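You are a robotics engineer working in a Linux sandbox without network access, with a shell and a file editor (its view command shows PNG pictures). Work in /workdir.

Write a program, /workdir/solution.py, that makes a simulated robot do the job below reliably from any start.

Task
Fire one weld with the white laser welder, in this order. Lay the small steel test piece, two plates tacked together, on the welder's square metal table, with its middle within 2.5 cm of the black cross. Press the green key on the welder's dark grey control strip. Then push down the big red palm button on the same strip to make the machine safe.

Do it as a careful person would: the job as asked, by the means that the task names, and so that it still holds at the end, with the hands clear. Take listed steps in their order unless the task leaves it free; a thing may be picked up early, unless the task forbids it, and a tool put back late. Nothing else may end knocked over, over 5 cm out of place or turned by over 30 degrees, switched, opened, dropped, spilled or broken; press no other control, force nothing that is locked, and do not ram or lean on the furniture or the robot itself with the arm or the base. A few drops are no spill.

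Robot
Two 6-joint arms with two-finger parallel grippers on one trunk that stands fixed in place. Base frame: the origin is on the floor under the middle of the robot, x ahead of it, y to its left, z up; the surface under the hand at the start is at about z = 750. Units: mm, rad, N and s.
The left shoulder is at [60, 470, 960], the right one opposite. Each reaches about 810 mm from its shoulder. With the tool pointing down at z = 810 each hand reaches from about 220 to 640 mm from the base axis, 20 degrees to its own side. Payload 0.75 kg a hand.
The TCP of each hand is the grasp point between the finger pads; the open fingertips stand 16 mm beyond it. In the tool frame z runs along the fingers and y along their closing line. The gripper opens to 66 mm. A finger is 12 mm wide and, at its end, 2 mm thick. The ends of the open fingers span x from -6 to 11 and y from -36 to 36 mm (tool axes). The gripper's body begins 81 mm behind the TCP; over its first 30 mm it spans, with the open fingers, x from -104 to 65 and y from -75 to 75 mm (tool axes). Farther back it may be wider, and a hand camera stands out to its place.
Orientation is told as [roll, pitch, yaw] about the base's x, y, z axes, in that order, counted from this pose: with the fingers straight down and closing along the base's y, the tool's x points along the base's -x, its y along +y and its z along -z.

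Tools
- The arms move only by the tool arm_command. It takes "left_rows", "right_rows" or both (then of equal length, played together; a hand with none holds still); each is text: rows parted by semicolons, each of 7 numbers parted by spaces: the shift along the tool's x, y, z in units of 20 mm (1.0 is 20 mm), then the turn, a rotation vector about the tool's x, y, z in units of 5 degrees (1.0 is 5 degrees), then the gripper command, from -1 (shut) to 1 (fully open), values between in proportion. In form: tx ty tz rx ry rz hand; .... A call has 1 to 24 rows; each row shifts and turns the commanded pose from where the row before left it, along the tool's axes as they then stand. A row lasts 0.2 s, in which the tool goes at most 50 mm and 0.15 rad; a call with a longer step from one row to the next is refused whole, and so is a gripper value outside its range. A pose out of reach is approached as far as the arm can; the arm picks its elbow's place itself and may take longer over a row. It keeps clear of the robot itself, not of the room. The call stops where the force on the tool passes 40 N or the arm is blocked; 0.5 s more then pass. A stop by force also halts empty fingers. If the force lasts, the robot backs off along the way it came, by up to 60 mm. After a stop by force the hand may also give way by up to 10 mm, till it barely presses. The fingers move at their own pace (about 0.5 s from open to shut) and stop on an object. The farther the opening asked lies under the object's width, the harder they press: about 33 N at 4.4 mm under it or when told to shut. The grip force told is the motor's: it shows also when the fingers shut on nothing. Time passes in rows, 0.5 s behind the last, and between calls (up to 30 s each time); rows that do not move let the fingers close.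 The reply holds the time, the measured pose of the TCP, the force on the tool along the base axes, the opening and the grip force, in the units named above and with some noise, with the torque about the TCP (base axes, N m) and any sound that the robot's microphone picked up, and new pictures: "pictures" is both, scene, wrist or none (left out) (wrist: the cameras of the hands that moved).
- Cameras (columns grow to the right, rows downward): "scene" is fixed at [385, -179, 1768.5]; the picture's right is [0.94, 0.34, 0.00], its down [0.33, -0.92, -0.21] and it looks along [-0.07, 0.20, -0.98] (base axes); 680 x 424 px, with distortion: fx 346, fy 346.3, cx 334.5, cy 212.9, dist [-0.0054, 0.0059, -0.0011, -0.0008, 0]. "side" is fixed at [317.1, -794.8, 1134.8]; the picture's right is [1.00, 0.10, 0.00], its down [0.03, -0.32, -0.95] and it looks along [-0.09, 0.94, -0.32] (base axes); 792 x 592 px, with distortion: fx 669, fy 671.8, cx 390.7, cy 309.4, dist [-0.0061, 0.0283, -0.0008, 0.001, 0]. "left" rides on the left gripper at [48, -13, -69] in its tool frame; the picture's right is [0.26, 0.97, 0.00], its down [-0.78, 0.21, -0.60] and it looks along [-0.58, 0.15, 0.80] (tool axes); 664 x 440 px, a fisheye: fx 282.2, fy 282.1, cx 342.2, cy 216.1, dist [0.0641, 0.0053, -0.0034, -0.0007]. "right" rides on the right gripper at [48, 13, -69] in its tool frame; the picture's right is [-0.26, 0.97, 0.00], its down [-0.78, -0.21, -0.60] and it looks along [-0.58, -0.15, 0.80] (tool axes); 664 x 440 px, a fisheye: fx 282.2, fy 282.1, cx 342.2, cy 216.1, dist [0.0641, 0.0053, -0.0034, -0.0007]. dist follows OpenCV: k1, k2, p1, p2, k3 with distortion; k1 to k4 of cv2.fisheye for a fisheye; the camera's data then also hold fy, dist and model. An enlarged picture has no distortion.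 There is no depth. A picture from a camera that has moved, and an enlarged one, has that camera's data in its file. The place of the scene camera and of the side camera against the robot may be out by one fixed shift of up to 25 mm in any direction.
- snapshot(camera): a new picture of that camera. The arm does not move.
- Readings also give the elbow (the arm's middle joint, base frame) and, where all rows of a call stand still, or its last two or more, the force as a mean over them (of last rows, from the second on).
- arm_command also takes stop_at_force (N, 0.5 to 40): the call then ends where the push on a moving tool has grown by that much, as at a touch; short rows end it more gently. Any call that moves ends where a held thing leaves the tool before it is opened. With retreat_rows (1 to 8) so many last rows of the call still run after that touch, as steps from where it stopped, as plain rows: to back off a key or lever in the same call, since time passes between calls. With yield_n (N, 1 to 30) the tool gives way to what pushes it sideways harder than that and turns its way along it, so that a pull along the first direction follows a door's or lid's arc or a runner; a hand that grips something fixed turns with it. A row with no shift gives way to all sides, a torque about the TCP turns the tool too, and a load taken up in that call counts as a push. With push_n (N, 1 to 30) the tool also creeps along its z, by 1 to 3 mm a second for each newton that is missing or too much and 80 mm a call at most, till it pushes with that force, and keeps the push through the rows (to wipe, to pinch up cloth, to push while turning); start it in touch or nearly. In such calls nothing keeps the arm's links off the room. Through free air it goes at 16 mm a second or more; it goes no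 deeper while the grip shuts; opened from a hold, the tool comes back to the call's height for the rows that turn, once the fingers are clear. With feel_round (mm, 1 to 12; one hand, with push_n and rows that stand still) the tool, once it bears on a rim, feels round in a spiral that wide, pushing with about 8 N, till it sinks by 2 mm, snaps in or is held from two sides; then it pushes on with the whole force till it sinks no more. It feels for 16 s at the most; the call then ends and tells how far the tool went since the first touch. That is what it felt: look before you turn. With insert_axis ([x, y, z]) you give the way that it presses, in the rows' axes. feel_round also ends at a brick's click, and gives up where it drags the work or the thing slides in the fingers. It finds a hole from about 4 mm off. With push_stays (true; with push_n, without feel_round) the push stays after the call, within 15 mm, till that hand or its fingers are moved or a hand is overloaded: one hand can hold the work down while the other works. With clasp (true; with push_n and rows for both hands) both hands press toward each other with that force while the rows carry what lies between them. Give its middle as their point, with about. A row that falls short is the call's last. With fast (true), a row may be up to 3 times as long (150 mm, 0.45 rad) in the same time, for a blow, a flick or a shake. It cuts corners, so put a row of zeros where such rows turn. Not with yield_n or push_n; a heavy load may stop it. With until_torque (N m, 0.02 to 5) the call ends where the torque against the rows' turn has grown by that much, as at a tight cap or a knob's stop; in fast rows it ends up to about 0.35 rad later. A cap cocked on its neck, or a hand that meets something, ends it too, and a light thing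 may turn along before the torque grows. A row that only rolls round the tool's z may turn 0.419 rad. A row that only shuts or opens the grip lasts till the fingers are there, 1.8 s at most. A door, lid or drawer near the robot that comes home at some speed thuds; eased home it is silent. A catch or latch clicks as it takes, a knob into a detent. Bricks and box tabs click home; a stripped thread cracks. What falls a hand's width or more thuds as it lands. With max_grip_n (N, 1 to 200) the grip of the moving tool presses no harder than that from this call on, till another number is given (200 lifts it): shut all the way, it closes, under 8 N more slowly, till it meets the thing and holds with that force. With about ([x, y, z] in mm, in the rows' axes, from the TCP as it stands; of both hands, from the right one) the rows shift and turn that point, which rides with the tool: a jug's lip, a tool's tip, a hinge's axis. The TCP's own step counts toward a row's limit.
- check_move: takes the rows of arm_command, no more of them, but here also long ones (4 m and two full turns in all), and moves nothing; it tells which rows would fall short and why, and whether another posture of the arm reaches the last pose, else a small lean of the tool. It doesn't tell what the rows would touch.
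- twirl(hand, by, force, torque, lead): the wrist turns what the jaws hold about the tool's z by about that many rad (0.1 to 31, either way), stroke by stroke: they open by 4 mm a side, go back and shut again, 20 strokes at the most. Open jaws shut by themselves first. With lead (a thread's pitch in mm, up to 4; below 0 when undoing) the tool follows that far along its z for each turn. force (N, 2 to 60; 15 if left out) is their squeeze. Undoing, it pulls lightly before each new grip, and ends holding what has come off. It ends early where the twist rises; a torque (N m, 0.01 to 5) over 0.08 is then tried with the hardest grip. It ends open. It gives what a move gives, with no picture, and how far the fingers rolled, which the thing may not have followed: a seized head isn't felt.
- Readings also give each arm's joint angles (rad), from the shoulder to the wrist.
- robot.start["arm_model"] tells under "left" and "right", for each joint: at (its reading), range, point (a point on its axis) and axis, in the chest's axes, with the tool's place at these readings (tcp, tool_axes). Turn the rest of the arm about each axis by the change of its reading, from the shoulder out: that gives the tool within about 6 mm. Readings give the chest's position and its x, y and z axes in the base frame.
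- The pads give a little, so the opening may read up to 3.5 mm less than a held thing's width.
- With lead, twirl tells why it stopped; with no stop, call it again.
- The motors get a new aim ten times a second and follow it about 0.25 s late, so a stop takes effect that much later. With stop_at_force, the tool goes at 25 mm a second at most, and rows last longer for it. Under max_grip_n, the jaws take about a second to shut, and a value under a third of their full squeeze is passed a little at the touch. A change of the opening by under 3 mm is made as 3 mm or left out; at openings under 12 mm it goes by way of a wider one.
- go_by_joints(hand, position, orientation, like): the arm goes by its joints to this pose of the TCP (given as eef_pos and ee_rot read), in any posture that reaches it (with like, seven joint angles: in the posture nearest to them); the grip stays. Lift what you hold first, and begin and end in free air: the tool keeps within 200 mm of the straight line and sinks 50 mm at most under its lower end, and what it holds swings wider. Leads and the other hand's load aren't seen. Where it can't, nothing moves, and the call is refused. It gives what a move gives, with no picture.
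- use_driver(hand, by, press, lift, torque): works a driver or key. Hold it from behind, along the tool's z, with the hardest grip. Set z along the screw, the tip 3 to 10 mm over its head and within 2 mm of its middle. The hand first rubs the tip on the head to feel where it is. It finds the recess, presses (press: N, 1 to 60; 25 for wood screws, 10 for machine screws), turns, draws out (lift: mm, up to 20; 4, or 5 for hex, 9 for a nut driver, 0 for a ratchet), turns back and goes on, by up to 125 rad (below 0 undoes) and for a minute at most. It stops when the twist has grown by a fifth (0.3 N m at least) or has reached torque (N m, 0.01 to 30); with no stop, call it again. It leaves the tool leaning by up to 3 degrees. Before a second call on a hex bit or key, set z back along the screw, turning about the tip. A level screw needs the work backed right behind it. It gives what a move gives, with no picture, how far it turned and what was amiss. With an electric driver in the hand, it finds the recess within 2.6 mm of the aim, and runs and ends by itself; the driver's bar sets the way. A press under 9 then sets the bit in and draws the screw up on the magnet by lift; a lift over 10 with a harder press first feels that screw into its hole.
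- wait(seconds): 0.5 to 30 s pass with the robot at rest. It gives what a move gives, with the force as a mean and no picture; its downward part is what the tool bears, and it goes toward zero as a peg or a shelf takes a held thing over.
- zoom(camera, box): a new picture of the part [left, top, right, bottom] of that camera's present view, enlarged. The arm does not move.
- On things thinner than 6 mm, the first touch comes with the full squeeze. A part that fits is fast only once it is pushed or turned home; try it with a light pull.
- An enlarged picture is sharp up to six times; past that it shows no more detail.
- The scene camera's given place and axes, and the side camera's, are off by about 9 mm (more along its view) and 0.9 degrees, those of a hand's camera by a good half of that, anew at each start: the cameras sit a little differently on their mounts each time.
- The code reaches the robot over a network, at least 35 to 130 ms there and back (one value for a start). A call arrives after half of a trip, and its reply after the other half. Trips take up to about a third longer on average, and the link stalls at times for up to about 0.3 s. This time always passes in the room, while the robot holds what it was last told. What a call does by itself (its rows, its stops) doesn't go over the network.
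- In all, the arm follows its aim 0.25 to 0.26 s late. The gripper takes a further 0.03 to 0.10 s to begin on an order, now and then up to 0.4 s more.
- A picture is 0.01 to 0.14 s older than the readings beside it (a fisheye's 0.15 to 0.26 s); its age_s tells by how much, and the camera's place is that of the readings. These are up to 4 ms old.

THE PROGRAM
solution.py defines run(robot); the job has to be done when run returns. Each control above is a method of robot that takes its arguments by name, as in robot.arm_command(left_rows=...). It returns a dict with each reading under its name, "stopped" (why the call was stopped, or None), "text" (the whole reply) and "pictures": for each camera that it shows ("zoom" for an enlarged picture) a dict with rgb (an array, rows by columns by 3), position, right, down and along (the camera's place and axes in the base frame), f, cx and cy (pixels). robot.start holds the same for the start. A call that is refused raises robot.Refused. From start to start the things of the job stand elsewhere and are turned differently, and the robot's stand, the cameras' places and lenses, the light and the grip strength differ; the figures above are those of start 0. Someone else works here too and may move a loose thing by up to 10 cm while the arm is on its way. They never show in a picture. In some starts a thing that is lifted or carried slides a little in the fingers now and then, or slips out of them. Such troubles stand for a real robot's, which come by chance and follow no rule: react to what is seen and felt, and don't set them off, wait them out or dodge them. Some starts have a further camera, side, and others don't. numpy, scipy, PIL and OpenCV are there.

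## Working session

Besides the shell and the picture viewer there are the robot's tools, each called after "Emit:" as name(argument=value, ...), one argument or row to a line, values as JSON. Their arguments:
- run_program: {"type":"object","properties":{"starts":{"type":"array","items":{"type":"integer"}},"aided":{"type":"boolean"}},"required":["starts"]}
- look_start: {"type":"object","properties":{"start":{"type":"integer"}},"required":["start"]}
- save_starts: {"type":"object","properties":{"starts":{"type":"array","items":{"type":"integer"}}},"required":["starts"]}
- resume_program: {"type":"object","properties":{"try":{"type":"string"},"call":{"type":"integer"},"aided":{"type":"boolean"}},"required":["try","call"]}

Start 0 reads:
clock: 0.0
left_eef_pos: [337.4, 107.0, 1005.3]
left_ee_rot: [0.009, 0.012, -0.002]
left_ft_force: [1.5, -0.9, 0.1]
left_torque: [-0.03, 0.0, -0.03]
left_grip_width: 66.1
left_grip_force: 0.1
left_joint angles: [0.916, 0.356, 0.0, 1.267, 0.005, 1.534, 0.915]
left_elbow: [156.9, 343.0, 1220.9]
right_eef_pos: [298.6, -190.5, 1098.1]
right_ee_rot: [-0.01, 0.007, 0.0]
right_ft_force: [0.1, -0.6, -0.1]
right_torque: [0.03, -0.06, -0.02]
right_grip_width: 66.1
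right_grip_force: 0.0
right_joint angles: [0.866, 0.044, 0.0, 1.391, -0.002, 1.719, 0.864]
right_elbow: [107.1, -414.9, 1257.0]
chest position: [-0.1, 0.1, 960.1]
chest axes: [[1.0, 0.0, 0.0], [0.0, 1.0, 0.0], [0.0, 0.0, 1.0]]
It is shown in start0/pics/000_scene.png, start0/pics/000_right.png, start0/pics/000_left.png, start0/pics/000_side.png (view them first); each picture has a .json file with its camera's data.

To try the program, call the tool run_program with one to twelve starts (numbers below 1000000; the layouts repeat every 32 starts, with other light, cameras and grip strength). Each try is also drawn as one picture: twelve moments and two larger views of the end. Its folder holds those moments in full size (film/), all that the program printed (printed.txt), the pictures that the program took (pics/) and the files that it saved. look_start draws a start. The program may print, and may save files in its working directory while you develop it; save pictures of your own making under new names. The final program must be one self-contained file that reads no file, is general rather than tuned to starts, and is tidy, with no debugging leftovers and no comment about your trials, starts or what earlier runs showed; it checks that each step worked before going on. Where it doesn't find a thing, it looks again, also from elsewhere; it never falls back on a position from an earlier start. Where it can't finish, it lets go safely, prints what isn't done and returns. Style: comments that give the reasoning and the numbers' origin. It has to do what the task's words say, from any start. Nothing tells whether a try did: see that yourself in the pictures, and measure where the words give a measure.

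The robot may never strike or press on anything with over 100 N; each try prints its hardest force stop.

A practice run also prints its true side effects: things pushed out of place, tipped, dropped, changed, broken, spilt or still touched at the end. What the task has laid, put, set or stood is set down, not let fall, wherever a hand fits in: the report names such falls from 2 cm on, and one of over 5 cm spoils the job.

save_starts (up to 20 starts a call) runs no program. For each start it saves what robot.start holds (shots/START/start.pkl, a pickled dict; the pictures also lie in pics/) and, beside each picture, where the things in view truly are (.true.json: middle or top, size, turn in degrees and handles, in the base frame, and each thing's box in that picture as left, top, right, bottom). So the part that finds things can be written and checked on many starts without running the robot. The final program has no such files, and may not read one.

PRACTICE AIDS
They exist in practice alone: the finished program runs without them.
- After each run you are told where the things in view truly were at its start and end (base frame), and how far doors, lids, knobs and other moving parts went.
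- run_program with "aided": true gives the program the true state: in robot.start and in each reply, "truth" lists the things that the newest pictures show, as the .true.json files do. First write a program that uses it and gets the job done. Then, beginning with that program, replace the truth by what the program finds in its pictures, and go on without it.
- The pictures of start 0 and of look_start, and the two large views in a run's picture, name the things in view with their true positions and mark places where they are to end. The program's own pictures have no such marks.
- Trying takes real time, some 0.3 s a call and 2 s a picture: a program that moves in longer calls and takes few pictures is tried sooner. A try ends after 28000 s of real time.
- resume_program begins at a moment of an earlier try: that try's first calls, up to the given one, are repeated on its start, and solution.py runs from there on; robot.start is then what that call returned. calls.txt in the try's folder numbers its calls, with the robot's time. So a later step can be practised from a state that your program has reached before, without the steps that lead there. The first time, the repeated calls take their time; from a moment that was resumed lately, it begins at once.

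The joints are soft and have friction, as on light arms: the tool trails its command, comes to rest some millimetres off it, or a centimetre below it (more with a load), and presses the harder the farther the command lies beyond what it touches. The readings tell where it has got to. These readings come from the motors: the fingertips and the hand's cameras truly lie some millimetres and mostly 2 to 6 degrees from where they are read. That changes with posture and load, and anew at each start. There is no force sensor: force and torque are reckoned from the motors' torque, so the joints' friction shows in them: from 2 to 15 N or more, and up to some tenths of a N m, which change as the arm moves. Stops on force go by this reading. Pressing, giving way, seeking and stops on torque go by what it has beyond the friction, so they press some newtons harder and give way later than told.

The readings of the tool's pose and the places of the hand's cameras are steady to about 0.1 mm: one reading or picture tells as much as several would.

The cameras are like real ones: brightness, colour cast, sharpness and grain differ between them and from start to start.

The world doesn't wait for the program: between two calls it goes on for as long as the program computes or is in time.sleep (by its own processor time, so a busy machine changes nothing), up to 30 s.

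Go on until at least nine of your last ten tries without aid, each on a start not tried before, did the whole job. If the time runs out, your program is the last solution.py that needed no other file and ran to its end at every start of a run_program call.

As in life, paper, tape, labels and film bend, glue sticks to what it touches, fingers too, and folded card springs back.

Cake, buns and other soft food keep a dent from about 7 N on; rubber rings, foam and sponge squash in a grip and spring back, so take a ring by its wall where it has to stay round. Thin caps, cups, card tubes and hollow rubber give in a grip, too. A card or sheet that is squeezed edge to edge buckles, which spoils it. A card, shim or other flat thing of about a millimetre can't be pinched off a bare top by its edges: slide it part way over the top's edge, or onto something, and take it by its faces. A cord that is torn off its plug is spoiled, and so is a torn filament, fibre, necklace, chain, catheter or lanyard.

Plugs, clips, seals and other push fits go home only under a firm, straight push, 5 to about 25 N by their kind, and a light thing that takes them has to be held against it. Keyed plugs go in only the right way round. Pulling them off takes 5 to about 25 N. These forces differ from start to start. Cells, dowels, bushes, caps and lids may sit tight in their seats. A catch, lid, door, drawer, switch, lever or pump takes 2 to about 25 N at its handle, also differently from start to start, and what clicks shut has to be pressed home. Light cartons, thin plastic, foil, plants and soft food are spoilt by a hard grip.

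```bash
cd /workdir; ls -laR . | head -50; cat start0/pics/*.json; nproc; python3 -c "import cv2,scipy,numpy;print(cv2.__version__,scipy.__version__,numpy.__version__)"
```

```text
.:
total 16
drwxr-xr-x  4 agent agent 4096 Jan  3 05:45 .
drwxr-xr-x 22 root  root  4096 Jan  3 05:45 ..
drwxr-xr-x  2 agent agent 4096 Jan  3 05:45 pics
drwxr-xr-x  3 agent agent 4096 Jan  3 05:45 start0

./pics:
total 8
drwxr-xr-x 2 agent agent 4096 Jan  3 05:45 .
drwxr-xr-x 4 agent agent 4096 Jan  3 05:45 ..

./start0:
total 12
drwxr-xr-x 3 agent agent 4096 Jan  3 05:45 .
drwxr-xr-x 4 agent agent 4096 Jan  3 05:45 ..
drwxr-xr-x 2 agent agent 4096 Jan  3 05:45 pics

./start0/pics:
total 1860
drwxr-xr-x 2 agent agent   4096 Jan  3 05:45 .
drwxr-xr-x 3 agent agent   4096 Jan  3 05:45 ..
-rw-r--r-- 1 agent agent    269 Jan  1  1970 000_left.json
-rw-r--r-- 1 agent agent 429563 Jan  1  1970 000_left.png
-rw-r--r-- 1 agent agent    275 Jan  1  1970 000_right.json
-rw-r--r-- 1 agent agent 382617 Jan  1  1970 000_right.png
-rw-r--r-- 1 agent agent    276 Jan  1  1970 000_scene.json
-rw-r--r-- 1 agent agent 487159 Jan  1  1970 000_scene.png
-rw-r--r-- 1 agent agent    274 Jan  1  1970 000_side.json
-rw-r--r-- 1 agent agent 576727 Jan  1  1970 000_side.png
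{"position": [290.4, 93.6, 1074.5], "right": [-0.2552, 0.9668, 0.0113], "down": [0.7838, 0.2, 0.5879], "along": [0.5662, 0.1588, -0.8089], "f": 282.2, "cx": 342.2, "cy": 216.1, "fy": 282.1, "dist": [0.0641, 0.0053, -0.0034, -0.0007], "model": "fisheye", "age_s": 0.203}{"position": [250.2, -175.0, 1165.7], "right": [0.255, 0.9668, -0.0123], "down": [0.7806, -0.1983, 0.5926], "along": [0.5706, -0.1608, -0.8053], "f": 282.2, "cx": 342.2, "cy": 216.1, "fy": 282.1, "dist": [0.0641, 0.0053, -0.0034, -0.0007], "model": "fisheye", "age_s": 0.205}{"position": [385.0, -179.0, 1768.5], "right": [0.9418, 0.3362, 0.0], "down": [0.3286, -0.9206, -0.2108], "along": [-0.0709, 0.1985, -0.9775], "f": 346.0, "cx": 334.5, "cy": 212.9, "fy": 346.3, "dist": [-0.0054, 0.0059, -0.0011, -0.0008, 0], "model": "radial", "age_s": 0.067}{"position": [317.1, -794.8, 1134.8], "right": [0.9952, 0.0981, 0.0], "down": [0.0318, -0.3228, -0.9459], "along": [-0.0928, 0.9414, -0.3243], "f": 669.0, "cx": 390.7, "cy": 309.4, "fy": 671.8, "dist": [-0.0061, 0.0283, -0.0008, 0.001, 0], "model": "radial", "age_s": 0.074}2
4.12.0 1.16.1 2.3.5
```

View /workdir/start0/pics/000_scene.png

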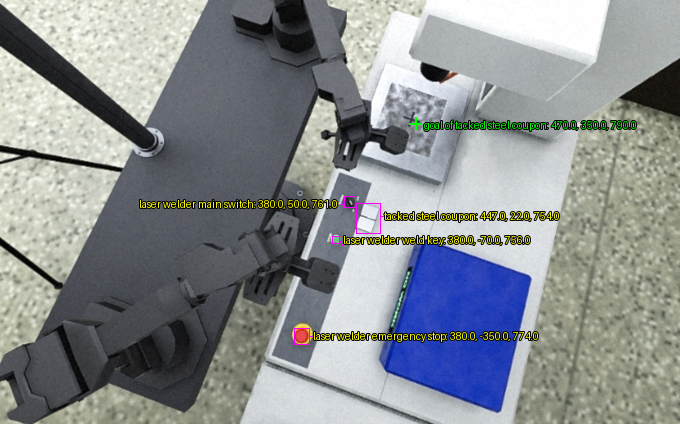

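View /workdir/start0/pics/000_right.png

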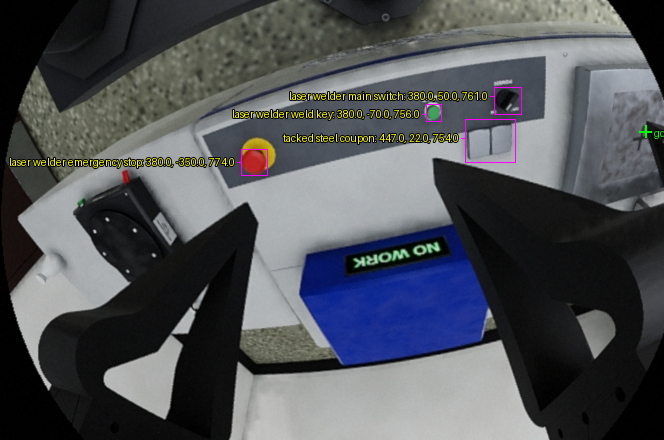

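View /workdir/start0/pics/000_left.png

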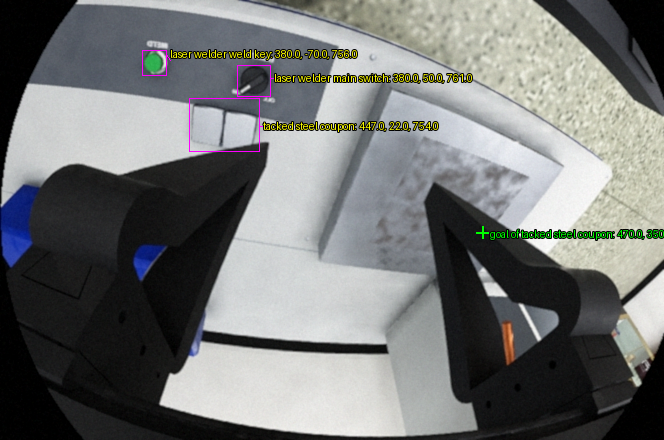

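View /workdir/start0/pics/000_side.png

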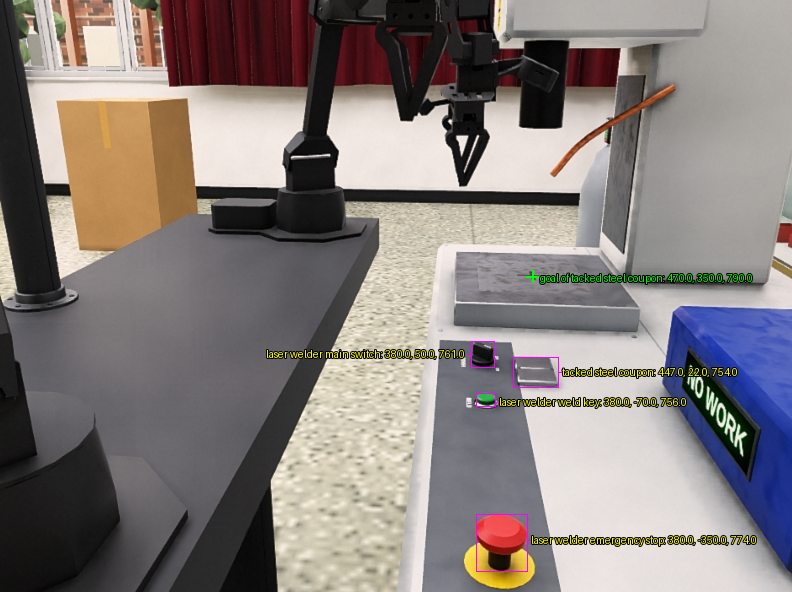

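Emit:
save_starts(
  starts=[0,1,2,3,4,5,6,7,8,9,10,11,12,13,14,15,16,17,18,19],
)

```text
shots/0: start.pkl, pics/000_scene.true.json, pics/000_right.true.json, pics/000_left.true.json, pics/000_side.true.json
shots/1: start.pkl, pics/000_scene.true.json, pics/000_right.true.json, pics/000_left.true.json, pics/000_side.true.json
shots/2: start.pkl, pics/000_scene.true.json, pics/000_right.true.json, pics/000_left.true.json, pics/000_side.true.json
shots/3: start.pkl, pics/000_scene.true.json, pics/000_right.true.json, pics/000_left.true.json, pics/000_side.true.json
shots/4: start.pkl, pics/000_scene.true.json, pics/000_right.true.json, pics/000_left.true.json, pics/000_side.true.json
shots/5: start.pkl, pics/000_scene.true.json, pics/000_right.true.json, pics/000_left.true.json, pics/000_side.true.json
shots/6: start.pkl, pics/000_scene.true.json, pics/000_right.true.json, pics/000_left.true.json, pics/000_side.true.json
shots/7: start.pkl, pics/000_scene.true.json, pics/000_right.true.json, pics/000_left.true.json, pics/000_side.true.json
shots/8: start.pkl, pics/000_scene.true.json, pics/000_right.true.json, pics/000_left.true.json, pics/000_side.true.json
shots/9: start.pkl, pics/000_scene.true.json, pics/000_right.true.json, pics/000_left.true.json, pics/000_side.true.json
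shots/10: start.pkl, pics/000_scene.true.json, pics/000_right.true.json, pics/000_left.true.json, pics/000_side.true.json
shots/11: start.pkl, pics/000_scene.true.json, pics/000_right.true.json, pics/000_left.true.json, pics/000_side.true.json
shots/12: start.pkl, pics/000_scene.true.json, pics/000_right.true.json, pics/000_left.true.json, pics/000_side.true.json
shots/13: start.pkl, pics/000_scene.true.json, pics/000_right.true.json, pics/000_left.true.json, pics/000_side.true.json
shots/14: start.pkl, pics/000_scene.true.json, pics/000_right.true.json, pics/000_left.true.json, pics/000_side.true.json
shots/15: start.pkl, pics/000_scene.true.json, pics/000_right.true.json, pics/000_left.true.json, pics/000_side.true.json
shots/16: start.pkl, pics/000_scene.true.json, pics/000_right.true.json, pics/000_left.true.json, pics/000_side.true.json
shots/17: start.pkl, pics/000_scene.true.json, pics/000_right.true.json, pics/000_left.true.json, pics/000_side.true.json
shots/18: start.pkl, pics/000_scene.true.json, pics/000_right.true.json, pics/000_left.true.json, pics/000_side.true.json
shots/19: start.pkl, pics/000_scene.true.json, pics/000_right.true.json, pics/000_left.true.json, pics/000_side.true.json
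```

```bash
cd /workdir; cat shots/0/pics/000_scene.true.json; echo; ls shots/0 shots/0/pics; python3 -c "
import pickle
d=pickle.load(open('shots/0/start.pkl','rb'))
for k,v in d.items():
    if k!='pictures': print(k,':',v)
for k,v in d['pictures'].items(): print(k,{a:(b if a!='rgb' else b.shape) for a,b in v.items()})
"
```

```text
{"time_s": 0.0, "things": [{"name": "tacked steel coupon", "centre": [447.0, 22.0, 754.0], "size": [80.0, 50.0, 8.0], "yaw": -90.0, "tilt": 0, "foot_top_z": [750.0, 758.0], "box": [356, 203, 380, 233]}, {"name": "laser welder table", "top": [470.0, 350.0, 790.0], "size": [120.0, 100.0], "yaw": -90.0}, {"name": "laser welder weld key", "centre": [380.0, -70.0, 756.0], "handles": [[380.0, -70.0, 760.0]], "moves": "slides", "axis": [0.0, 0.0, -1.0], "now": -0.0, "shut_open": [0.0, 4.0], "box": [332, 236, 339, 243]}, {"name": "laser welder emergency stop", "centre": [380.0, -350.0, 774.0], "handles": [[380.0, -350.0, 781.0]], "moves": "slides", "axis": [0.0, 0.0, -1.0], "now": 0.0, "shut_open": [0.0, 8.0], "box": [294, 328, 309, 344]}, {"name": "laser welder main switch", "centre": [380.0, 50.0, 761.0], "handles": [[380.0, 50.0, 768.0]], "moves": "turns", "axis": [0.0, 0.0, -1.0], "pivot": [380.0, 50.0, 750.0], "now": 90.0, "shut_open": [0.0, 90.0], "box": [344, 196, 355, 207]}]}
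shots/0:
pics
start.pkl

shots/0/pics:
000_left.json
000_left.png
000_left.true.json
000_right.json
000_right.png
000_right.true.json
000_scene.json
000_scene.png
000_scene.true.json
000_side.json
000_side.png
000_side.true.json
stopped : None
text : clock: 0.0
left_eef_pos: [337.4, 107.0, 1005.3]
left_ee_rot: [0.009, 0.012, -0.002]
left_ft_force: [1.5, -0.9, 0.1]
left_torque: [-0.03, 0.0, -0.03]
left_grip_width: 66.1
left_grip_force: 0.1
left_joint angles: [0.916, 0.356, 0.0, 1.267, 0.005, 1.534, 0.915]
left_elbow: [156.9, 343.0, 1220.9]
right_eef_pos: [298.6, -190.5, 1098.1]
right_ee_rot: [-0.01, 0.007, 0.0]
right_ft_force: [0.1, -0.6, -0.1]
right_torque: [0.03, -0.06, -0.02]
right_grip_width: 66.1
right_grip_force: 0.0
right_joint angles: [0.866, 0.044, 0.0, 1.391, -0.002, 1.719, 0.864]
right_elbow: [107.1, -414.9, 1257.0]
chest position: [-0.1, 0.1, 960.1]
chest axes: [[1.0, 0.0, 0.0], [0.0, 1.0, 0.0], [0.0, 0.0, 1.0]]
clock : 0.0
left_eef_pos : [337.4, 107.0, 1005.3]
left_ee_rot : [0.009, 0.012, -0.002]
left_ft_force : [1.5, -0.9, 0.1]
left_torque : [-0.03, 0.0, -0.03]
left_grip_width : 66.1
left_grip_force : 0.1
left_joint angles : [0.916, 0.356, 0.0, 1.267, 0.005, 1.534, 0.915]
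left_elbow : [156.9, 343.0, 1220.9]
right_eef_pos : [298.6, -190.5, 1098.1]
right_ee_rot : [-0.01, 0.007, 0.0]
right_ft_force : [0.1, -0.6, -0.1]
right_torque : [0.03, -0.06, -0.02]
right_grip_width : 66.1
right_grip_force : 0.0
right_joint angles : [0.866, 0.044, 0.0, 1.391, -0.002, 1.719, 0.864]
right_elbow : [107.1, -414.9, 1257.0]
chest position : [-0.1, 0.1, 960.1]
chest axes : [[1.0, 0.0, 0.0], [0.0, 1.0, 0.0], [0.0, 0.0, 1.0]]
arm_model : {'left': {'at': [0.91665, 0.35535, 0.0, 1.26728, 0.00471, 1.5338, 0.91455], 'range': [[-3.05433, 3.05433], [-1.81514, 1.22173], [0.0, 0.0], [0.03491, 3.10669], [-3.05433, 3.05433], [-1.8326, 2.19911], [-3.05433, 3.05433]], 'point': [[60.0, 470.0, -48.0], [60.0, 470.0, 0.0], [60.0, 470.0, 0.0], [157.5, 342.9, 260.5], [279.0, 184.4, 250.2], [339.8, 105.1, 245.0], [338.4, 106.0, 140.3]], 'axis': [[0.0, 0.0, -1.0], [0.7936, 0.6084, 0.0], [0.0, 0.0, 0.0], [0.7936, 0.6084, 0.0], [-0.6076, 0.7925, 0.0518], [0.7935, 0.6086, -0.0048], [0.0128, -0.0088, 0.9999]], 'slides': [False, False, False, False, False, False, False], 'tcp': [337.3, 106.9, 45.3], 'tool_axes': [[-0.9999, 0.001, 0.012], [0.0012, 1.0, 0.0088], [-0.012, 0.0088, -0.9999]]}, 'right': {'at': [0.86481, 0.04363, 0.0, 1.3912, -0.00105, 1.7188, 0.86341], 'range': [[-3.05433, 3.05433], [-1.81514, 1.22173], [0.0, 0.0], [0.03491, 3.10669], [-3.05433, 3.05433], [-1.8326, 2.19911], [-3.05433, 3.05433]], 'point': [[60.0, -470.0, -48.1], [60.0, -470.0, 0.0], [60.0, -470.0, 0.0], [107.1, -414.8, 297.1], [235.6, -264.0, 324.2], [299.9, -188.6, 337.8], [299.2, -189.6, 233.1]], 'axis': [[0.0, 0.0, 1.0], [-0.761, 0.6488, 0.0], [0.0, 0.0, 0.0], [-0.761, 0.6488, 0.0], [0.6428, 0.754, 0.1356], [-0.7609, 0.6489, -0.001], [-0.007, -0.0099, -0.9999]], 'slides': [False, False, False, False, False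, False, False], 'tcp': [298.6, -190.6, 138.1], 'tool_axes': [[-1.0, -0.0004, 0.0062], [-0.0005, 1.0, -0.0099], [-0.0062, -0.0099, -0.9999]]}}
scene {'position': array([ 385. , -179. , 1768.5]), 'right': array([0.9418, 0.3362, 0.    ]), 'down': array([ 0.3286, -0.9206, -0.2108]), 'along': array([-0.0709,  0.1985, -0.9775]), 'f': 346.0, 'cx': 334.5, 'cy': 212.9, 'fy': 346.3, 'dist': array([-0.0054,  0.0059, -0.0011, -0.0008,  0.    ]), 'model': 'radial', 'age_s': 0.067, 'rgb': (424, 680, 3)}
right {'position': array([ 250.2, -175. , 1165.7]), 'right': array([ 0.255 ,  0.9668, -0.0123]), 'down': array([ 0.7806, -0.1983,  0.5926]), 'along': array([ 0.5706, -0.1608, -0.8053]), 'f': 282.2, 'cx': 342.2, 'cy': 216.1, 'fy': 282.1, 'dist': array([ 0.0641,  0.0053, -0.0034, -0.0007]), 'model': 'fisheye', 'age_s': 0.205, 'rgb': (440, 664, 3)}
left {'position': array([ 290.4,   93.6, 1074.5]), 'right': array([-0.2552,  0.9668,  0.0113]), 'down': array([0.7838, 0.2   , 0.5879]), 'along': array([ 0.5662,  0.1588, -0.8089]), 'f': 282.2, 'cx': 342.2, 'cy': 216.1, 'fy': 282.1, 'dist': array([ 0.0641,  0.0053, -0.0034, -0.0007]), 'model': 'fisheye', 'age_s': 0.203, 'rgb': (440, 664, 3)}
side {'position': array([ 317.1, -794.8, 1134.8]), 'right': array([0.9952, 0.0981, 0.    ]), 'down': array([ 0.0318, -0.3228, -0.9459]), 'along': array([-0.0928,  0.9414, -0.3243]), 'f': 669.0, 'cx': 390.7, 'cy': 309.4, 'fy': 671.8, 'dist': array([-0.0061,  0.0283, -0.0008,  0.001 ,  0.    ]), 'model': 'radial', 'age_s': 0.074, 'rgb': (592, 792, 3)}
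```

Emit:
save_starts(
  starts=[20,21,22,23,24,25,26,27,28,29,30,31,32,33,34,35,36,37,38,39],
)

```text
shots/20: start.pkl, pics/000_scene.true.json, pics/000_right.true.json, pics/000_left.true.json, pics/000_side.true.json
shots/21: start.pkl, pics/000_scene.true.json, pics/000_right.true.json, pics/000_left.true.json, pics/000_side.true.json
shots/22: start.pkl, pics/000_scene.true.json, pics/000_right.true.json, pics/000_left.true.json, pics/000_side.true.json
shots/23: start.pkl, pics/000_scene.true.json, pics/000_right.true.json, pics/000_left.true.json, pics/000_side.true.json
shots/24: start.pkl, pics/000_scene.true.json, pics/000_right.true.json, pics/000_left.true.json, pics/000_side.true.json
shots/25: start.pkl, pics/000_scene.true.json, pics/000_right.true.json, pics/000_left.true.json, pics/000_side.true.json
shots/26: start.pkl, pics/000_scene.true.json, pics/000_right.true.json, pics/000_left.true.json, pics/000_side.true.json
shots/27: start.pkl, pics/000_scene.true.json, pics/000_right.true.json, pics/000_left.true.json, pics/000_side.true.json
shots/28: start.pkl, pics/000_scene.true.json, pics/000_right.true.json, pics/000_left.true.json, pics/000_side.true.json
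shots/29: start.pkl, pics/000_scene.true.json, pics/000_right.true.json, pics/000_left.true.json, pics/000_side.true.json
shots/30: start.pkl, pics/000_scene.true.json, pics/000_right.true.json, pics/000_left.true.json, pics/000_side.true.json
shots/31: start.pkl, pics/000_scene.true.json, pics/000_right.true.json, pics/000_left.true.json, pics/000_side.true.json
shots/32: start.pkl, pics/000_scene.true.json, pics/000_right.true.json, pics/000_left.true.json, pics/000_side.true.json
shots/33: start.pkl, pics/000_scene.true.json, pics/000_right.true.json, pics/000_left.true.json, pics/000_side.true.json
shots/34: start.pkl, pics/000_scene.true.json, pics/000_right.true.json, pics/000_left.true.json, pics/000_side.true.json
shots/35: start.pkl, pics/000_scene.true.json, pics/000_right.true.json, pics/000_left.true.json, pics/000_side.true.json
shots/36: start.pkl, pics/000_scene.true.json, pics/000_right.true.json, pics/000_left.true.json, pics/000_side.true.json
shots/37: start.pkl, pics/000_scene.true.json, pics/000_right.true.json, pics/000_left.true.json, pics/000_side.true.json
shots/38: start.pkl, pics/000_scene.true.json, pics/000_right.true.json, pics/000_left.true.json, pics/000_side.true.json
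shots/39: start.pkl, pics/000_scene.true.json, pics/000_right.true.json, pics/000_left.true.json, pics/000_side.true.json
```

```bash
cd /workdir; cat > tr.py <<'E'
import pickle,json,glob
def load(s):
    d=pickle.load(open(f'shots/{s}/start.pkl','rb'))
    T={}
    for f in glob.glob(f'shots/{s}/pics/*.true.json'):
        for t in json.load(open(f))['things']: T[t['name']]=t
    return d,T
if __name__=='__main__':
  for s in range(40):
    d,T=load(s)
    print(s,list(d['pictures']),'L',d['left_eef_pos'],'R',d['right_eef_pos'],'chest',d['chest position'],d['chest axes'][0],'cam',d['pictures']['scene']['position'],d['pictures']['scene']['f'])
    for n,t in sorted(T.items()): print('     ',n,t.get('centre',t.get('top')),t.get('size'),t.get('yaw'),t.get('now'))
E
python3 tr.py
```

```text
0 ['scene', 'right', 'left', 'side'] L [337.4, 107.0, 1005.3] R [298.6, -190.5, 1098.1] chest [-0.1, 0.1, 960.1] [1.0, 0.0, 0.0] cam [ 385.  -179.  1768.5] 346.0
      laser welder emergency stop [380.0, -350.0, 774.0] None None 0.0
      laser welder main switch [380.0, 50.0, 761.0] None None 90.0
      laser welder table [470.0, 350.0, 790.0] [120.0, 100.0] -90.0 None
      laser welder weld key [380.0, -70.0, 756.0] None None -0.0
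      tacked steel coupon [447.0, 22.0, 754.0] [80.0, 50.0, 8.0] -90.0 None
1 ['scene', 'right', 'left', 'side'] L [287.7, 40.8, 1069.4] R [283.1, -212.9, 1136.0] chest [-0.1, 0.1, 959.9] [1.0, -0.0002, 0.0] cam [ 492.5 -256.3 1766.9] 423.6
      laser welder emergency stop [330.0, -350.0, 774.0] None None 0.0
      laser welder main switch [330.0, 50.0, 761.0] None None 90.0
      laser welder table [420.0, 350.0, 790.0] [120.0, 100.0] -90.0 None
      laser welder weld key [330.0, -70.0, 756.0] None None -0.0
      tacked steel coupon [573.0, 90.0, 754.0] [80.0, 50.0, 8.0] -90.0 None
2 ['scene', 'right', 'left', 'side'] L [334.5, 114.5, 1005.2] R [316.8, -158.7, 1055.4] chest [-0.0, 0.1, 959.9] [1.0, 0.0, 0.0] cam [ 462.6 -163.9 1765. ] 386.1
      laser welder emergency stop [380.0, -350.0, 774.0] None None 0.0
      laser welder main switch [380.0, 50.0, 761.0] None None 90.0
      laser welder table [470.0, 350.0, 790.0] [120.0, 100.0] -90.0 None
      laser welder weld key [380.0, -70.0, 756.0] None None -0.0
      tacked steel coupon [450.0, 105.0, 754.0] [80.0, 50.0, 8.0] -90.0 None
3 ['scene', 'right', 'left', 'side'] L [347.0, 72.1, 1035.9] R [320.7, -148.7, 1005.6] chest [0.1, 0.0, 960.0] [1.0, -0.0002, 0.0] cam [ 282.1  -23.9 2157.3] 565.9
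      laser welder emergency stop [330.0, -300.0, 774.0] None None 0.0
      laser welder main switch [330.0, 100.0, 761.0] None None 90.0
      laser welder table [420.0, 400.0, 790.0] [120.0, 100.0] -90.0 None
      laser welder weld key [330.0, -20.0, 756.0] None None -0.0
      tacked steel coupon [452.0, 20.0, 754.0] [80.0, 50.0, 8.0] -90.0 None
4 ['scene', 'right', 'left', 'side'] L [351.6, 42.1, 1003.3] R [308.2, -175.2, 1070.7] chest [-0.0, 0.1, 960.1] [1.0, -0.0002, 0.0] cam [ 612.4   44.7 1726.8] 530.3
      laser welder emergency stop [330.0, -350.0, 774.0] None None 0.0
      laser welder main switch [330.0, 50.0, 761.0] None None 90.0
      laser welder table [420.0, 350.0, 790.0] [120.0, 100.0] -90.0 None
      laser welder weld key [330.0, -70.0, 756.0] None None -0.0
      tacked steel coupon [397.0, 58.0, 754.0] [80.0, 50.0, 8.0] -90.0 None
5 ['scene', 'right', 'left', 'side'] L [353.8, 10.5, 1003.0] R [315.4, -275.6, 1126.1] chest [-0.1, 0.1, 960.1] [1.0, -0.0002, 0.0] cam [  18.5  316.2 2067.6] 565.9
      laser welder emergency stop [280.0, -400.0, 774.0] None None 0.0
      laser welder main switch [280.0, 0.0, 761.0] None None 90.0
      laser welder table [370.0, 300.0, 790.0] [120.0, 100.0] -90.0 None
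      laser welder weld key [280.0, -120.0, 756.0] None None -0.0
      tacked steel coupon [493.0, 30.0, 754.0] [80.0, 50.0, 8.0] -90.0 None
6 ['scene', 'right', 'left', 'side'] L [284.1, 59.0, 1044.2] R [348.0, -232.0, 1040.0] chest [0.0, 0.1, 960.0] [1.0, -0.0002, 0.0] cam [ 456.9 -199.4 1745.4] 502.2
      laser welder emergency stop [330.0, -350.0, 774.0] None None 0.0
      laser welder main switch [330.0, 50.0, 761.0] None None 90.0
      laser welder table [420.0, 350.0, 790.0] [120.0, 100.0] -90.0 None
      laser welder weld key [330.0, -70.0, 756.0] None None -0.0
      tacked steel coupon [456.0, 37.0, 754.0] [80.0, 50.0, 8.0] -90.0 None
7 ['scene', 'right', 'left', 'side'] L [343.1, 87.3, 1005.2] R [283.2, -213.7, 1133.2] chest [0.1, 0.0, 959.9] [1.0, -0.0002, 0.0] cam [ 630.   -34.5 1742.8] 560.5
      laser welder emergency stop [380.0, -350.0, 774.0] None None 0.0
      laser welder main switch [380.0, 50.0, 761.0] None None 90.0
      laser welder table [470.0, 350.0, 790.0] [120.0, 100.0] -90.0 None
      laser welder weld key [380.0, -70.0, 756.0] None None -0.0
      tacked steel coupon [456.0, 132.0, 754.0] [80.0, 50.0, 8.0] -90.0 None
8 ['scene', 'right', 'left', 'side'] L [346.4, 72.6, 1004.1] R [288.1, -206.3, 1129.0] chest [-0.1, 0.1, 960.0] [1.0, -0.0002, 0.0] cam [ 530.6 -157.1 1736.8] 565.9
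      laser welder emergency stop [330.0, -350.0, 774.0] None None 0.0
      laser welder main switch [330.0, 50.0, 761.0] None None 90.0
      laser welder table [420.0, 350.0, 790.0] [120.0, 100.0] -90.0 None
      laser welder weld key [330.0, -70.0, 756.0] None None -0.0
      tacked steel coupon [458.0, 42.0, 754.0] [80.0, 50.0, 8.0] -90.0 None
9 ['scene', 'right', 'left', 'side'] L [349.0, 57.0, 1004.1] R [293.7, -198.3, 1132.7] chest [-0.2, 0.1, 960.1] [1.0, 0.0, 0.0] cam [ 568.2 -165.7 1739.7] 550.3
      laser welder emergency stop [330.0, -350.0, 774.0] None None 0.0
      laser welder main switch [330.0, 50.0, 761.0] None None 90.0
      laser welder table [420.0, 350.0, 790.0] [120.0, 100.0] -90.0 None
      laser welder weld key [330.0, -70.0, 756.0] None None -0.0
      tacked steel coupon [509.0, 21.0, 754.0] [80.0, 50.0, 8.0] -90.0 None
10 ['scene', 'right', 'left', 'side'] L [338.7, 101.9, 1004.8] R [293.0, -199.5, 1100.2] chest [-0.1, -0.0, 959.9] [1.0, 0.0, 0.0] cam [  27.1 -155.4 1752. ] 419.9
      laser welder emergency stop [280.0, -300.0, 774.0] None None 0.0
      laser welder main switch [280.0, 100.0, 761.0] None None 90.0
      laser welder table [370.0, 400.0, 790.0] [120.0, 100.0] -90.0 None
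      laser welder weld key [280.0, -20.0, 756.0] None None -0.0
      tacked steel coupon [377.0, 19.0, 754.0] [80.0, 50.0, 8.0] -90.0 None
11 ['scene', 'right', 'left', 'side'] L [425.3, 757.7, 1002.2] R [312.9, -334.9, 1032.0] chest [-0.2, 0.1, 960.0] [1.0, 0.0, 0.0] cam [ 269.8   77.8 1977.2] 482.4
      laser welder argon valve [650.0, 880.0, 1050.0] None None 90.0
      laser welder emergency stop [280.0, -400.0, 774.0] None None 0.0
      laser welder main switch [280.0, 0.0, 761.0] None None 90.0
      laser welder table [370.0, 300.0, 790.0] [120.0, 100.0] -90.0 None
      laser welder weld key [280.0, -120.0, 756.0] None None -0.0
      tacked steel coupon [470.0, -57.0, 754.0] [80.0, 50.0, 8.0] -90.0 None
12 ['scene', 'right', 'left', 'side'] L [352.1, 35.0, 1023.7] R [338.5, -245.8, 1091.8] chest [0.3, 0.0, 960.0] [1.0, -0.0002, 0.0] cam [ 463.8 -253.1 2123.1] 565.9
      laser welder emergency stop [330.0, -400.0, 774.0] None None 0.0
      laser welder main switch [330.0, 0.0, 761.0] None None 90.0
      laser welder table [420.0, 300.0, 790.0] [120.0, 100.0] -90.0 None
      laser welder weld key [330.0, -120.0, 756.0] None None -0.0
      tacked steel coupon [565.0, 41.0, 754.0] [80.0, 50.0, 8.0] -90.0 None
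13 ['scene', 'right', 'left', 'side'] L [348.6, 59.9, 1037.5] R [293.7, -198.8, 1101.8] chest [-0.2, 0.1, 960.1] [1.0, 0.0, 0.0] cam [ 293.6 -101.3 1793.5] 530.3
      laser welder emergency stop [380.0, -350.0, 774.0] None None 0.0
      laser welder main switch [380.0, 50.0, 761.0] None None 90.0
      laser welder table [470.0, 350.0, 790.0] [120.0, 100.0] -90.0 None
      laser welder weld key [380.0, -70.0, 756.0] None None -0.0
      tacked steel coupon [529.0, 75.0, 754.0] [80.0, 50.0, 8.0] -90.0 None
14 ['scene', 'right', 'left', 'side'] L [279.2, 79.3, 1073.0] R [330.0, -257.2, 1066.2] chest [0.0, 0.0, 960.0] [1.0, -0.0002, 0.0] cam [ 522.4 -250.5 1748.4] 518.7
      laser welder emergency stop [330.0, -350.0, 774.0] None None 0.0
      laser welder main switch [330.0, 50.0, 761.0] None None 90.0
      laser welder table [420.0, 350.0, 790.0] [120.0, 100.0] -90.0 None
      laser welder weld key [330.0, -70.0, 756.0] None None -0.0
      tacked steel coupon [539.0, 88.0, 754.0] [80.0, 50.0, 8.0] -90.0 None
15 ['scene', 'right', 'left', 'side'] L [287.4, 38.3, 1047.0] R [371.1, -263.1, 1065.0] chest [0.1, -0.2, 960.0] [1.0, -0.0002, 0.0] cam [ 729.1 -203.1 2052.5] 565.9
      laser welder emergency stop [330.0, -400.0, 774.0] None None 0.0
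      laser welder main switch [330.0, 0.0, 761.0] None None 90.0
      laser welder table [420.0, 300.0, 790.0] [120.0, 100.0] -90.0 None
      laser welder weld key [330.0, -120.0, 756.0] None None -0.0
      tacked steel coupon [509.0, 94.0, 754.0] [80.0, 50.0, 8.0] -90.0 None
16 ['scene', 'right', 'left', 'side'] L [282.2, 67.6, 1062.0] R [268.0, -111.7, 1079.4] chest [-0.2, 0.2, 959.9] [1.0, -0.0002, 0.0] cam [ 332.5  -99.4 1802.6] 454.3
      laser welder emergency stop [330.0, -300.0, 774.0] None None 0.0
      laser welder main switch [330.0, 100.0, 761.0] None None 90.0
      laser welder table [420.0, 400.0, 790.0] [120.0, 100.0] -90.0 None
      laser welder weld key [330.0, -20.0, 756.0] None None -0.0
      tacked steel coupon [476.0, 64.0, 754.0] [80.0, 50.0, 8.0] -90.0 None
17 ['scene', 'right', 'left', 'side'] L [338.5, 100.4, 1004.4] R [346.2, -234.7, 1080.6] chest [-0.1, 0.0, 960.2] [1.0, -0.0002, 0.0] cam [ -55.5  -98.3 1743.3] 543.5
      laser welder emergency stop [280.0, -350.0, 774.0] None None 0.0
      laser welder main switch [280.0, 50.0, 761.0] None None 90.0
      laser welder table [370.0, 350.0, 790.0] [120.0, 100.0] -90.0 None
      laser welder weld key [280.0, -70.0, 756.0] None None -0.0
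      tacked steel coupon [429.0, 141.0, 754.0] [80.0, 50.0, 8.0] -90.0 None
18 ['scene', 'right', 'left', 'side'] L [344.3, 82.4, 1028.6] R [310.8, -170.4, 1056.3] chest [0.2, 0.1, 960.0] [1.0, -0.0002, 0.0] cam [ 452.   -68.3 1788. ] 356.8
      laser welder emergency stop [430.0, -350.0, 774.0] None None 0.0
      laser welder main switch [430.0, 50.0, 761.0] None None 90.0
      laser welder table [520.0, 350.0, 790.0] [120.0, 100.0] -90.0 None
      laser welder weld key [430.0, -70.0, 756.0] None None -0.0
      tacked steel coupon [413.0, 108.0, 754.0] [80.0, 50.0, 8.0] -90.0 None
19 ['scene', 'right', 'left', 'side'] L [342.4, 90.3, 1039.4] R [345.9, -235.7, 1049.5] chest [0.0, 0.1, 960.0] [1.0, -0.0002, 0.0] cam [ 418.9 -130.6 1778.8] 501.9
      laser welder emergency stop [380.0, -350.0, 774.0] None None 0.0
      laser welder main switch [380.0, 50.0, 761.0] None None 90.0
      laser welder table [470.0, 350.0, 790.0] [120.0, 100.0] -90.0 None
      laser welder weld key [380.0, -70.0, 756.0] None None -0.0
      tacked steel coupon [507.0, 67.0, 754.0] [80.0, 50.0, 8.0] -90.0 None
20 ['scene', 'right', 'left', 'side'] L [352.5, 30.0, 1003.8] R [382.0, -342.7, 1103.5] chest [-0.0, -0.1, 960.1] [1.0, 0.0, 0.0] cam [ 388.1  -84.8 1788.9] 559.0
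      laser welder emergency stop [330.0, -400.0, 774.0] None None 0.0
      laser welder main switch [330.0, 0.0, 761.0] None None 90.0
      laser welder table [420.0, 300.0, 790.0] [120.0, 100.0] -90.0 None
      laser welder weld key [330.0, -120.0, 756.0] None None -0.0
      tacked steel coupon [425.0, -10.0, 754.0] [80.0, 50.0, 8.0] -90.0 None
21 ['scene', 'right', 'left', 'side'] L [346.2, 68.9, 1003.8] R [277.0, -221.5, 1128.8] chest [-0.0, 0.1, 960.0] [1.0, -0.0002, 0.0] cam [ 365.  -175.8 1778.2] 519.9
      laser welder emergency stop [330.0, -400.0, 774.0] None None 0.0
      laser welder main switch [330.0, 0.0, 761.0] None None 90.0
      laser welder table [420.0, 300.0, 790.0] [120.0, 100.0] -90.0 None
      laser welder weld key [330.0, -120.0, 756.0] None None -0.0
      tacked steel coupon [527.0, 48.0, 754.0] [80.0, 50.0, 8.0] -90.0 None
22 ['scene', 'right', 'left', 'side'] L [354.7, 3.7, 1003.7] R [406.5, -426.3, 1081.7] chest [-0.0, -0.0, 959.7] [1.0, -0.0002, 0.0] cam [  -4.5 -281.8 2088. ] 565.9
      laser welder emergency stop [330.0, -400.0, 774.0] None None 0.0
      laser welder main switch [330.0, 0.0, 761.0] None None 90.0
      laser welder table [420.0, 300.0, 790.0] [120.0, 100.0] -90.0 None
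      laser welder weld key [330.0, -120.0, 756.0] None None -0.0
      scanner turntable power switch [287.0, -692.0, 742.0] None None -0.0
      tacked steel coupon [417.0, 32.0, 754.0] [80.0, 50.0, 8.0] -90.0 None
23 ['scene', 'right', 'left', 'side'] L [287.2, 43.7, 1062.8] R [423.9, -326.6, 1050.2] chest [0.0, 0.1, 960.1] [1.0, 0.0, 0.0] cam [ 442.1 -149.7 1759.4] 565.9
      laser welder emergency stop [280.0, -400.0, 774.0] None None 0.0
      laser welder main switch [280.0, 0.0, 761.0] None None 90.0
      laser welder table [370.0, 300.0, 790.0] [120.0, 100.0] -90.0 None
      laser welder weld key [280.0, -120.0, 756.0] None None -0.0
      tacked steel coupon [370.0, 82.0, 754.0] [80.0, 50.0, 8.0] -90.0 None
24 ['scene', 'right', 'left', 'side'] L [316.5, 157.6, 1032.3] R [313.9, -164.3, 1075.4] chest [-0.1, 0.0, 959.7] [1.0, 0.0, 0.0] cam [ 482.  -209.4 2120.2] 565.9
      laser welder emergency stop [330.0, -300.0, 774.0] None None 0.0
      laser welder main switch [330.0, 100.0, 761.0] None None 90.0
      laser welder table [420.0, 400.0, 790.0] [120.0, 100.0] -90.0 None
      laser welder weld key [330.0, -20.0, 756.0] None None -0.0
      tacked steel coupon [444.0, 165.0, 754.0] [80.0, 50.0, 8.0] -90.0 None
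25 ['scene', 'right', 'left', 'side'] L [334.7, 115.8, 1004.7] R [288.3, -206.7, 1126.1] chest [-0.2, 0.1, 960.0] [1.0, -0.0002, 0.0] cam [ 385.4 -131.9 2134.5] 565.9
      laser welder emergency stop [380.0, -350.0, 774.0] None None 0.0
      laser welder main switch [380.0, 50.0, 761.0] None None 90.0
      laser welder table [470.0, 350.0, 790.0] [120.0, 100.0] -90.0 None
      laser welder weld key [380.0, -70.0, 756.0] None None -0.0
      tacked steel coupon [431.0, 86.0, 754.0] [80.0, 50.0, 8.0] -90.0 None
26 ['scene', 'right', 'left', 'side'] L [344.6, 81.8, 1037.0] R [307.5, -176.3, 1115.5] chest [0.0, -0.2, 959.9] [1.0, -0.0002, 0.0] cam [ 386.8 -135.9 1781.4] 564.8
      laser welder emergency stop [330.0, -300.0, 774.0] None None 0.0
      laser welder main switch [330.0, 100.0, 761.0] None None 90.0
      laser welder table [420.0, 400.0, 790.0] [120.0, 100.0] -90.0 None
      laser welder weld key [330.0, -20.0, 756.0] None None -0.0
      tacked steel coupon [387.0, 70.0, 754.0] [80.0, 50.0, 8.0] -90.0 None
27 ['scene', 'right', 'left', 'side'] L [340.0, 97.9, 1005.6] R [389.3, -211.8, 1028.4] chest [-0.1, -0.1, 960.0] [1.0, -0.0002, 0.0] cam [ -31.6  115.5 2108.4] 565.9
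      laser welder emergency stop [330.0, -350.0, 774.0] None None 0.0
      laser welder main switch [330.0, 50.0, 761.0] None None 90.0
      laser welder table [420.0, 350.0, 790.0] [120.0, 100.0] -90.0 None
      laser welder weld key [330.0, -70.0, 756.0] None None -0.0
      tacked steel coupon [355.0, 149.0, 754.0] [80.0, 50.0, 8.0] -90.0 None
28 ['scene', 'right', 'left', 'side'] L [277.7, 84.8, 1078.6] R [292.1, -200.4, 1121.3] chest [0.2, 0.1, 959.9] [1.0, 0.0, 0.0] cam [ 463.4 -117.7 2168.1] 565.9
      laser welder emergency stop [330.0, -350.0, 774.0] None None 0.0
      laser welder main switch [330.0, 50.0, 761.0] None None 90.0
      laser welder table [420.0, 350.0, 790.0] [120.0, 100.0] -90.0 None
      laser welder weld key [330.0, -70.0, 756.0] None None -0.0
      tacked steel coupon [571.0, 137.0, 754.0] [80.0, 50.0, 8.0] -90.0 None
29 ['scene', 'right', 'left', 'side'] L [349.5, 58.3, 1004.6] R [335.2, -250.1, 1088.4] chest [0.1, 0.0, 960.0] [1.0, -0.0002, 0.0] cam [ 433.8 -258.3 1755.3] 357.0
      laser welder emergency stop [380.0, -400.0, 774.0] None None 0.0
      laser welder main switch [380.0, 0.0, 761.0] None None 90.0
      laser welder table [470.0, 300.0, 790.0] [120.0, 100.0] -90.0 None
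      laser welder weld key [380.0, -120.0, 756.0] None None -0.0
      tacked steel coupon [378.0, 83.0, 754.0] [80.0, 50.0, 8.0] -90.0 None
30 ['scene', 'right', 'left', 'side'] L [352.2, 2.7, 1005.2] R [331.4, -255.3, 1117.6] chest [0.2, -0.0, 959.9] [1.0, -0.0002, 0.0] cam [ 410.  -246.4 1759.2] 533.4
      laser welder emergency stop [330.0, -400.0, 774.0] None None 0.0
      laser welder main switch [330.0, 0.0, 761.0] None None 90.0
      laser welder table [420.0, 300.0, 790.0] [120.0, 100.0] -90.0 None
      laser welder weld key [330.0, -120.0, 756.0] None None -0.0
      tacked steel coupon [494.0, -55.0, 754.0] [80.0, 50.0, 8.0] -90.0 None
31 ['scene', 'right', 'left', 'side'] L [289.8, 21.0, 1039.6] R [351.3, -227.2, 1056.2] chest [0.1, 0.1, 960.0] [1.0, -0.0002, 0.0] cam [ 479.7 -216.6 2096.1] 565.9
      laser welder emergency stop [280.0, -350.0, 774.0] None None 0.0
      laser welder main switch [280.0, 50.0, 761.0] None None 90.0
      laser welder table [370.0, 350.0, 790.0] [120.0, 100.0] -90.0 None
      laser welder weld key [280.0, -70.0, 756.0] None None -0.0
      tacked steel coupon [442.0, -17.0, 754.0] [80.0, 50.0, 8.0] -90.0 None
32 ['scene', 'right', 'left', 'side'] L [351.3, 41.5, 1003.9] R [401.3, -310.8, 1053.4] chest [-0.1, -0.0, 959.9] [1.0, -0.0002, 0.0] cam [ 562.1  -29.4 1761.1] 565.9
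      laser welder emergency stop [380.0, -350.0, 774.0] None None 0.0
      laser welder main switch [380.0, 50.0, 761.0] None None 90.0
      laser welder table [470.0, 350.0, 790.0] [120.0, 100.0] -90.0 None
      laser welder weld key [380.0, -70.0, 756.0] None None -0.0
      tacked steel coupon [447.0, 22.0, 754.0] [80.0, 50.0, 8.0] -90.0 None
33 ['scene', 'right', 'left', 'side'] L [279.3, 77.7, 1051.1] R [278.7, -219.0, 1130.0] chest [0.1, 0.2, 959.8] [1.0, -0.0002, 0.0] cam [ 564.2 -133.7 1784.1] 551.0
      laser welder emergency stop [330.0, -350.0, 774.0] None None 0.0
      laser welder main switch [330.0, 50.0, 761.0] None None 90.0
      laser welder table [420.0, 350.0, 790.0] [120.0, 100.0] -90.0 None
      laser welder weld key [330.0, -70.0, 756.0] None None -0.0
      tacked steel coupon [573.0, 90.0, 754.0] [80.0, 50.0, 8.0] -90.0 None
34 ['scene', 'right', 'left', 'side'] L [348.0, 62.4, 1024.9] R [289.2, -205.1, 1116.8] chest [-0.1, -0.0, 960.0] [1.0, 0.0, 0.0] cam [ 530.1 -216.8 1736.3] 510.8
      laser welder emergency stop [380.0, -350.0, 774.0] None None 0.0
      laser welder main switch [380.0, 50.0, 761.0] None None 90.0
      laser welder table [470.0, 350.0, 790.0] [120.0, 100.0] -90.0 None
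      laser welder weld key [380.0, -70.0, 756.0] None None -0.0
      tacked steel coupon [450.0, 105.0, 754.0] [80.0, 50.0, 8.0] -90.0 None
35 ['scene', 'right', 'left', 'side'] L [279.0, 81.3, 1072.4] R [313.8, -165.7, 1081.0] chest [-0.3, -0.1, 960.1] [1.0, 0.0, 0.0] cam [ 102.9  -11.6 1788.6] 565.9
      laser welder emergency stop [330.0, -300.0, 774.0] None None 0.0
      laser welder main switch [330.0, 100.0, 761.0] None None 90.0
      laser welder table [420.0, 400.0, 790.0] [120.0, 100.0] -90.0 None
      laser welder weld key [330.0, -20.0, 756.0] None None -0.0
      tacked steel coupon [452.0, 20.0, 754.0] [80.0, 50.0, 8.0] -90.0 None
36 ['scene', 'right', 'left', 'side'] L [341.0, 88.9, 1004.4] R [294.5, -197.5, 1114.0] chest [-0.1, 0.1, 959.9] [1.0, -0.0002, 0.0] cam [ 569.6 -100.5 1733.4] 565.9
      laser welder emergency stop [330.0, -350.0, 774.0] None None 0.0
      laser welder main switch [330.0, 50.0, 761.0] None None 90.0
      laser welder table [420.0, 350.0, 790.0] [120.0, 100.0] -90.0 None
      laser welder weld key [330.0, -70.0, 756.0] None None -0.0
      tacked steel coupon [397.0, 58.0, 754.0] [80.0, 50.0, 8.0] -90.0 None
37 ['scene', 'right', 'left', 'side'] L [352.6, 6.1, 1003.3] R [378.6, -423.9, 1099.0] chest [-0.0, 0.0, 960.0] [1.0, -0.0002, 0.0] cam [ 543.2   -9.9 1752.3] 467.2
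      laser welder emergency stop [280.0, -400.0, 774.0] None None 0.0
      laser welder main switch [280.0, 0.0, 761.0] None None 90.0
      laser welder table [370.0, 300.0, 790.0] [120.0, 100.0] -90.0 None
      laser welder weld key [280.0, -120.0, 756.0] None None -0.0
      tacked steel coupon [493.0, 30.0, 754.0] [80.0, 50.0, 8.0] -90.0 None
38 ['scene', 'right', 'left', 'side'] L [344.2, 74.7, 1036.1] R [352.6, -224.6, 1079.0] chest [0.1, -0.3, 959.9] [1.0, -0.0002, 0.0] cam [ 456.4 -203.3 1744.5] 565.9
      laser welder emergency stop [330.0, -350.0, 774.0] None None 0.0
      laser welder main switch [330.0, 50.0, 761.0] None None 90.0
      laser welder table [420.0, 350.0, 790.0] [120.0, 100.0] -90.0 None
      laser welder weld key [330.0, -70.0, 756.0] None None -0.0
      tacked steel coupon [456.0, 37.0, 754.0] [80.0, 50.0, 8.0] -90.0 None
39 ['scene', 'right', 'left', 'side'] L [347.2, 68.9, 1004.7] R [351.2, -228.0, 1047.0] chest [-0.0, -0.1, 960.0] [1.0, -0.0002, 0.0] cam [ 388.8 -324.3 2096.7] 541.5
      laser welder emergency stop [380.0, -350.0, 774.0] None None 0.0
      laser welder main switch [380.0, 50.0, 761.0] None None 90.0
      laser welder table [470.0, 350.0, 790.0] [120.0, 100.0] -90.0 None
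      laser welder weld key [380.0, -70.0, 756.0] None None -0.0
      tacked steel coupon [456.0, 132.0, 754.0] [80.0, 50.0, 8.0] -90.0 None
```

```bash
cd /workdir; mkdir -p v; cat > mont.py <<'E'
import cv2,numpy as np,sys
def mont(files,out,cols=3,scale=1,labels=None):
    ims=[cv2.imread(f) if isinstance(f,str) else f for f in files]
    ims=[cv2.resize(i,None,fx=scale,fy=scale,interpolation=cv2.INTER_AREA if scale<1 else cv2.INTER_CUBIC) for i in ims]
    h=max(i.shape[0] for i in ims); w=max(i.shape[1] for i in ims)
    rows=(len(ims)+cols-1)//cols
    M=np.zeros((rows*h,cols*w,3),np.uint8)
    for k,i in enumerate(ims):
        r,c=divmod(k,cols); M[r*h:r*h+i.shape[0],c*w:c*w+i.shape[1]]=i
        cv2.putText(M,str(labels[k] if labels else k),(c*w+4,r*h+18),0,0.6,(0,255,255),2)
    cv2.imwrite(out,M)
E
python3 -c "
from mont import *
for a in (1,10,19):
    S=list(range(a,a+9))
    mont([f'shots/{s}/pics/000_scene.png' for s in S],f'v/sc{a}.png',3,0.9,S)
"
```

```text
(no output)
```

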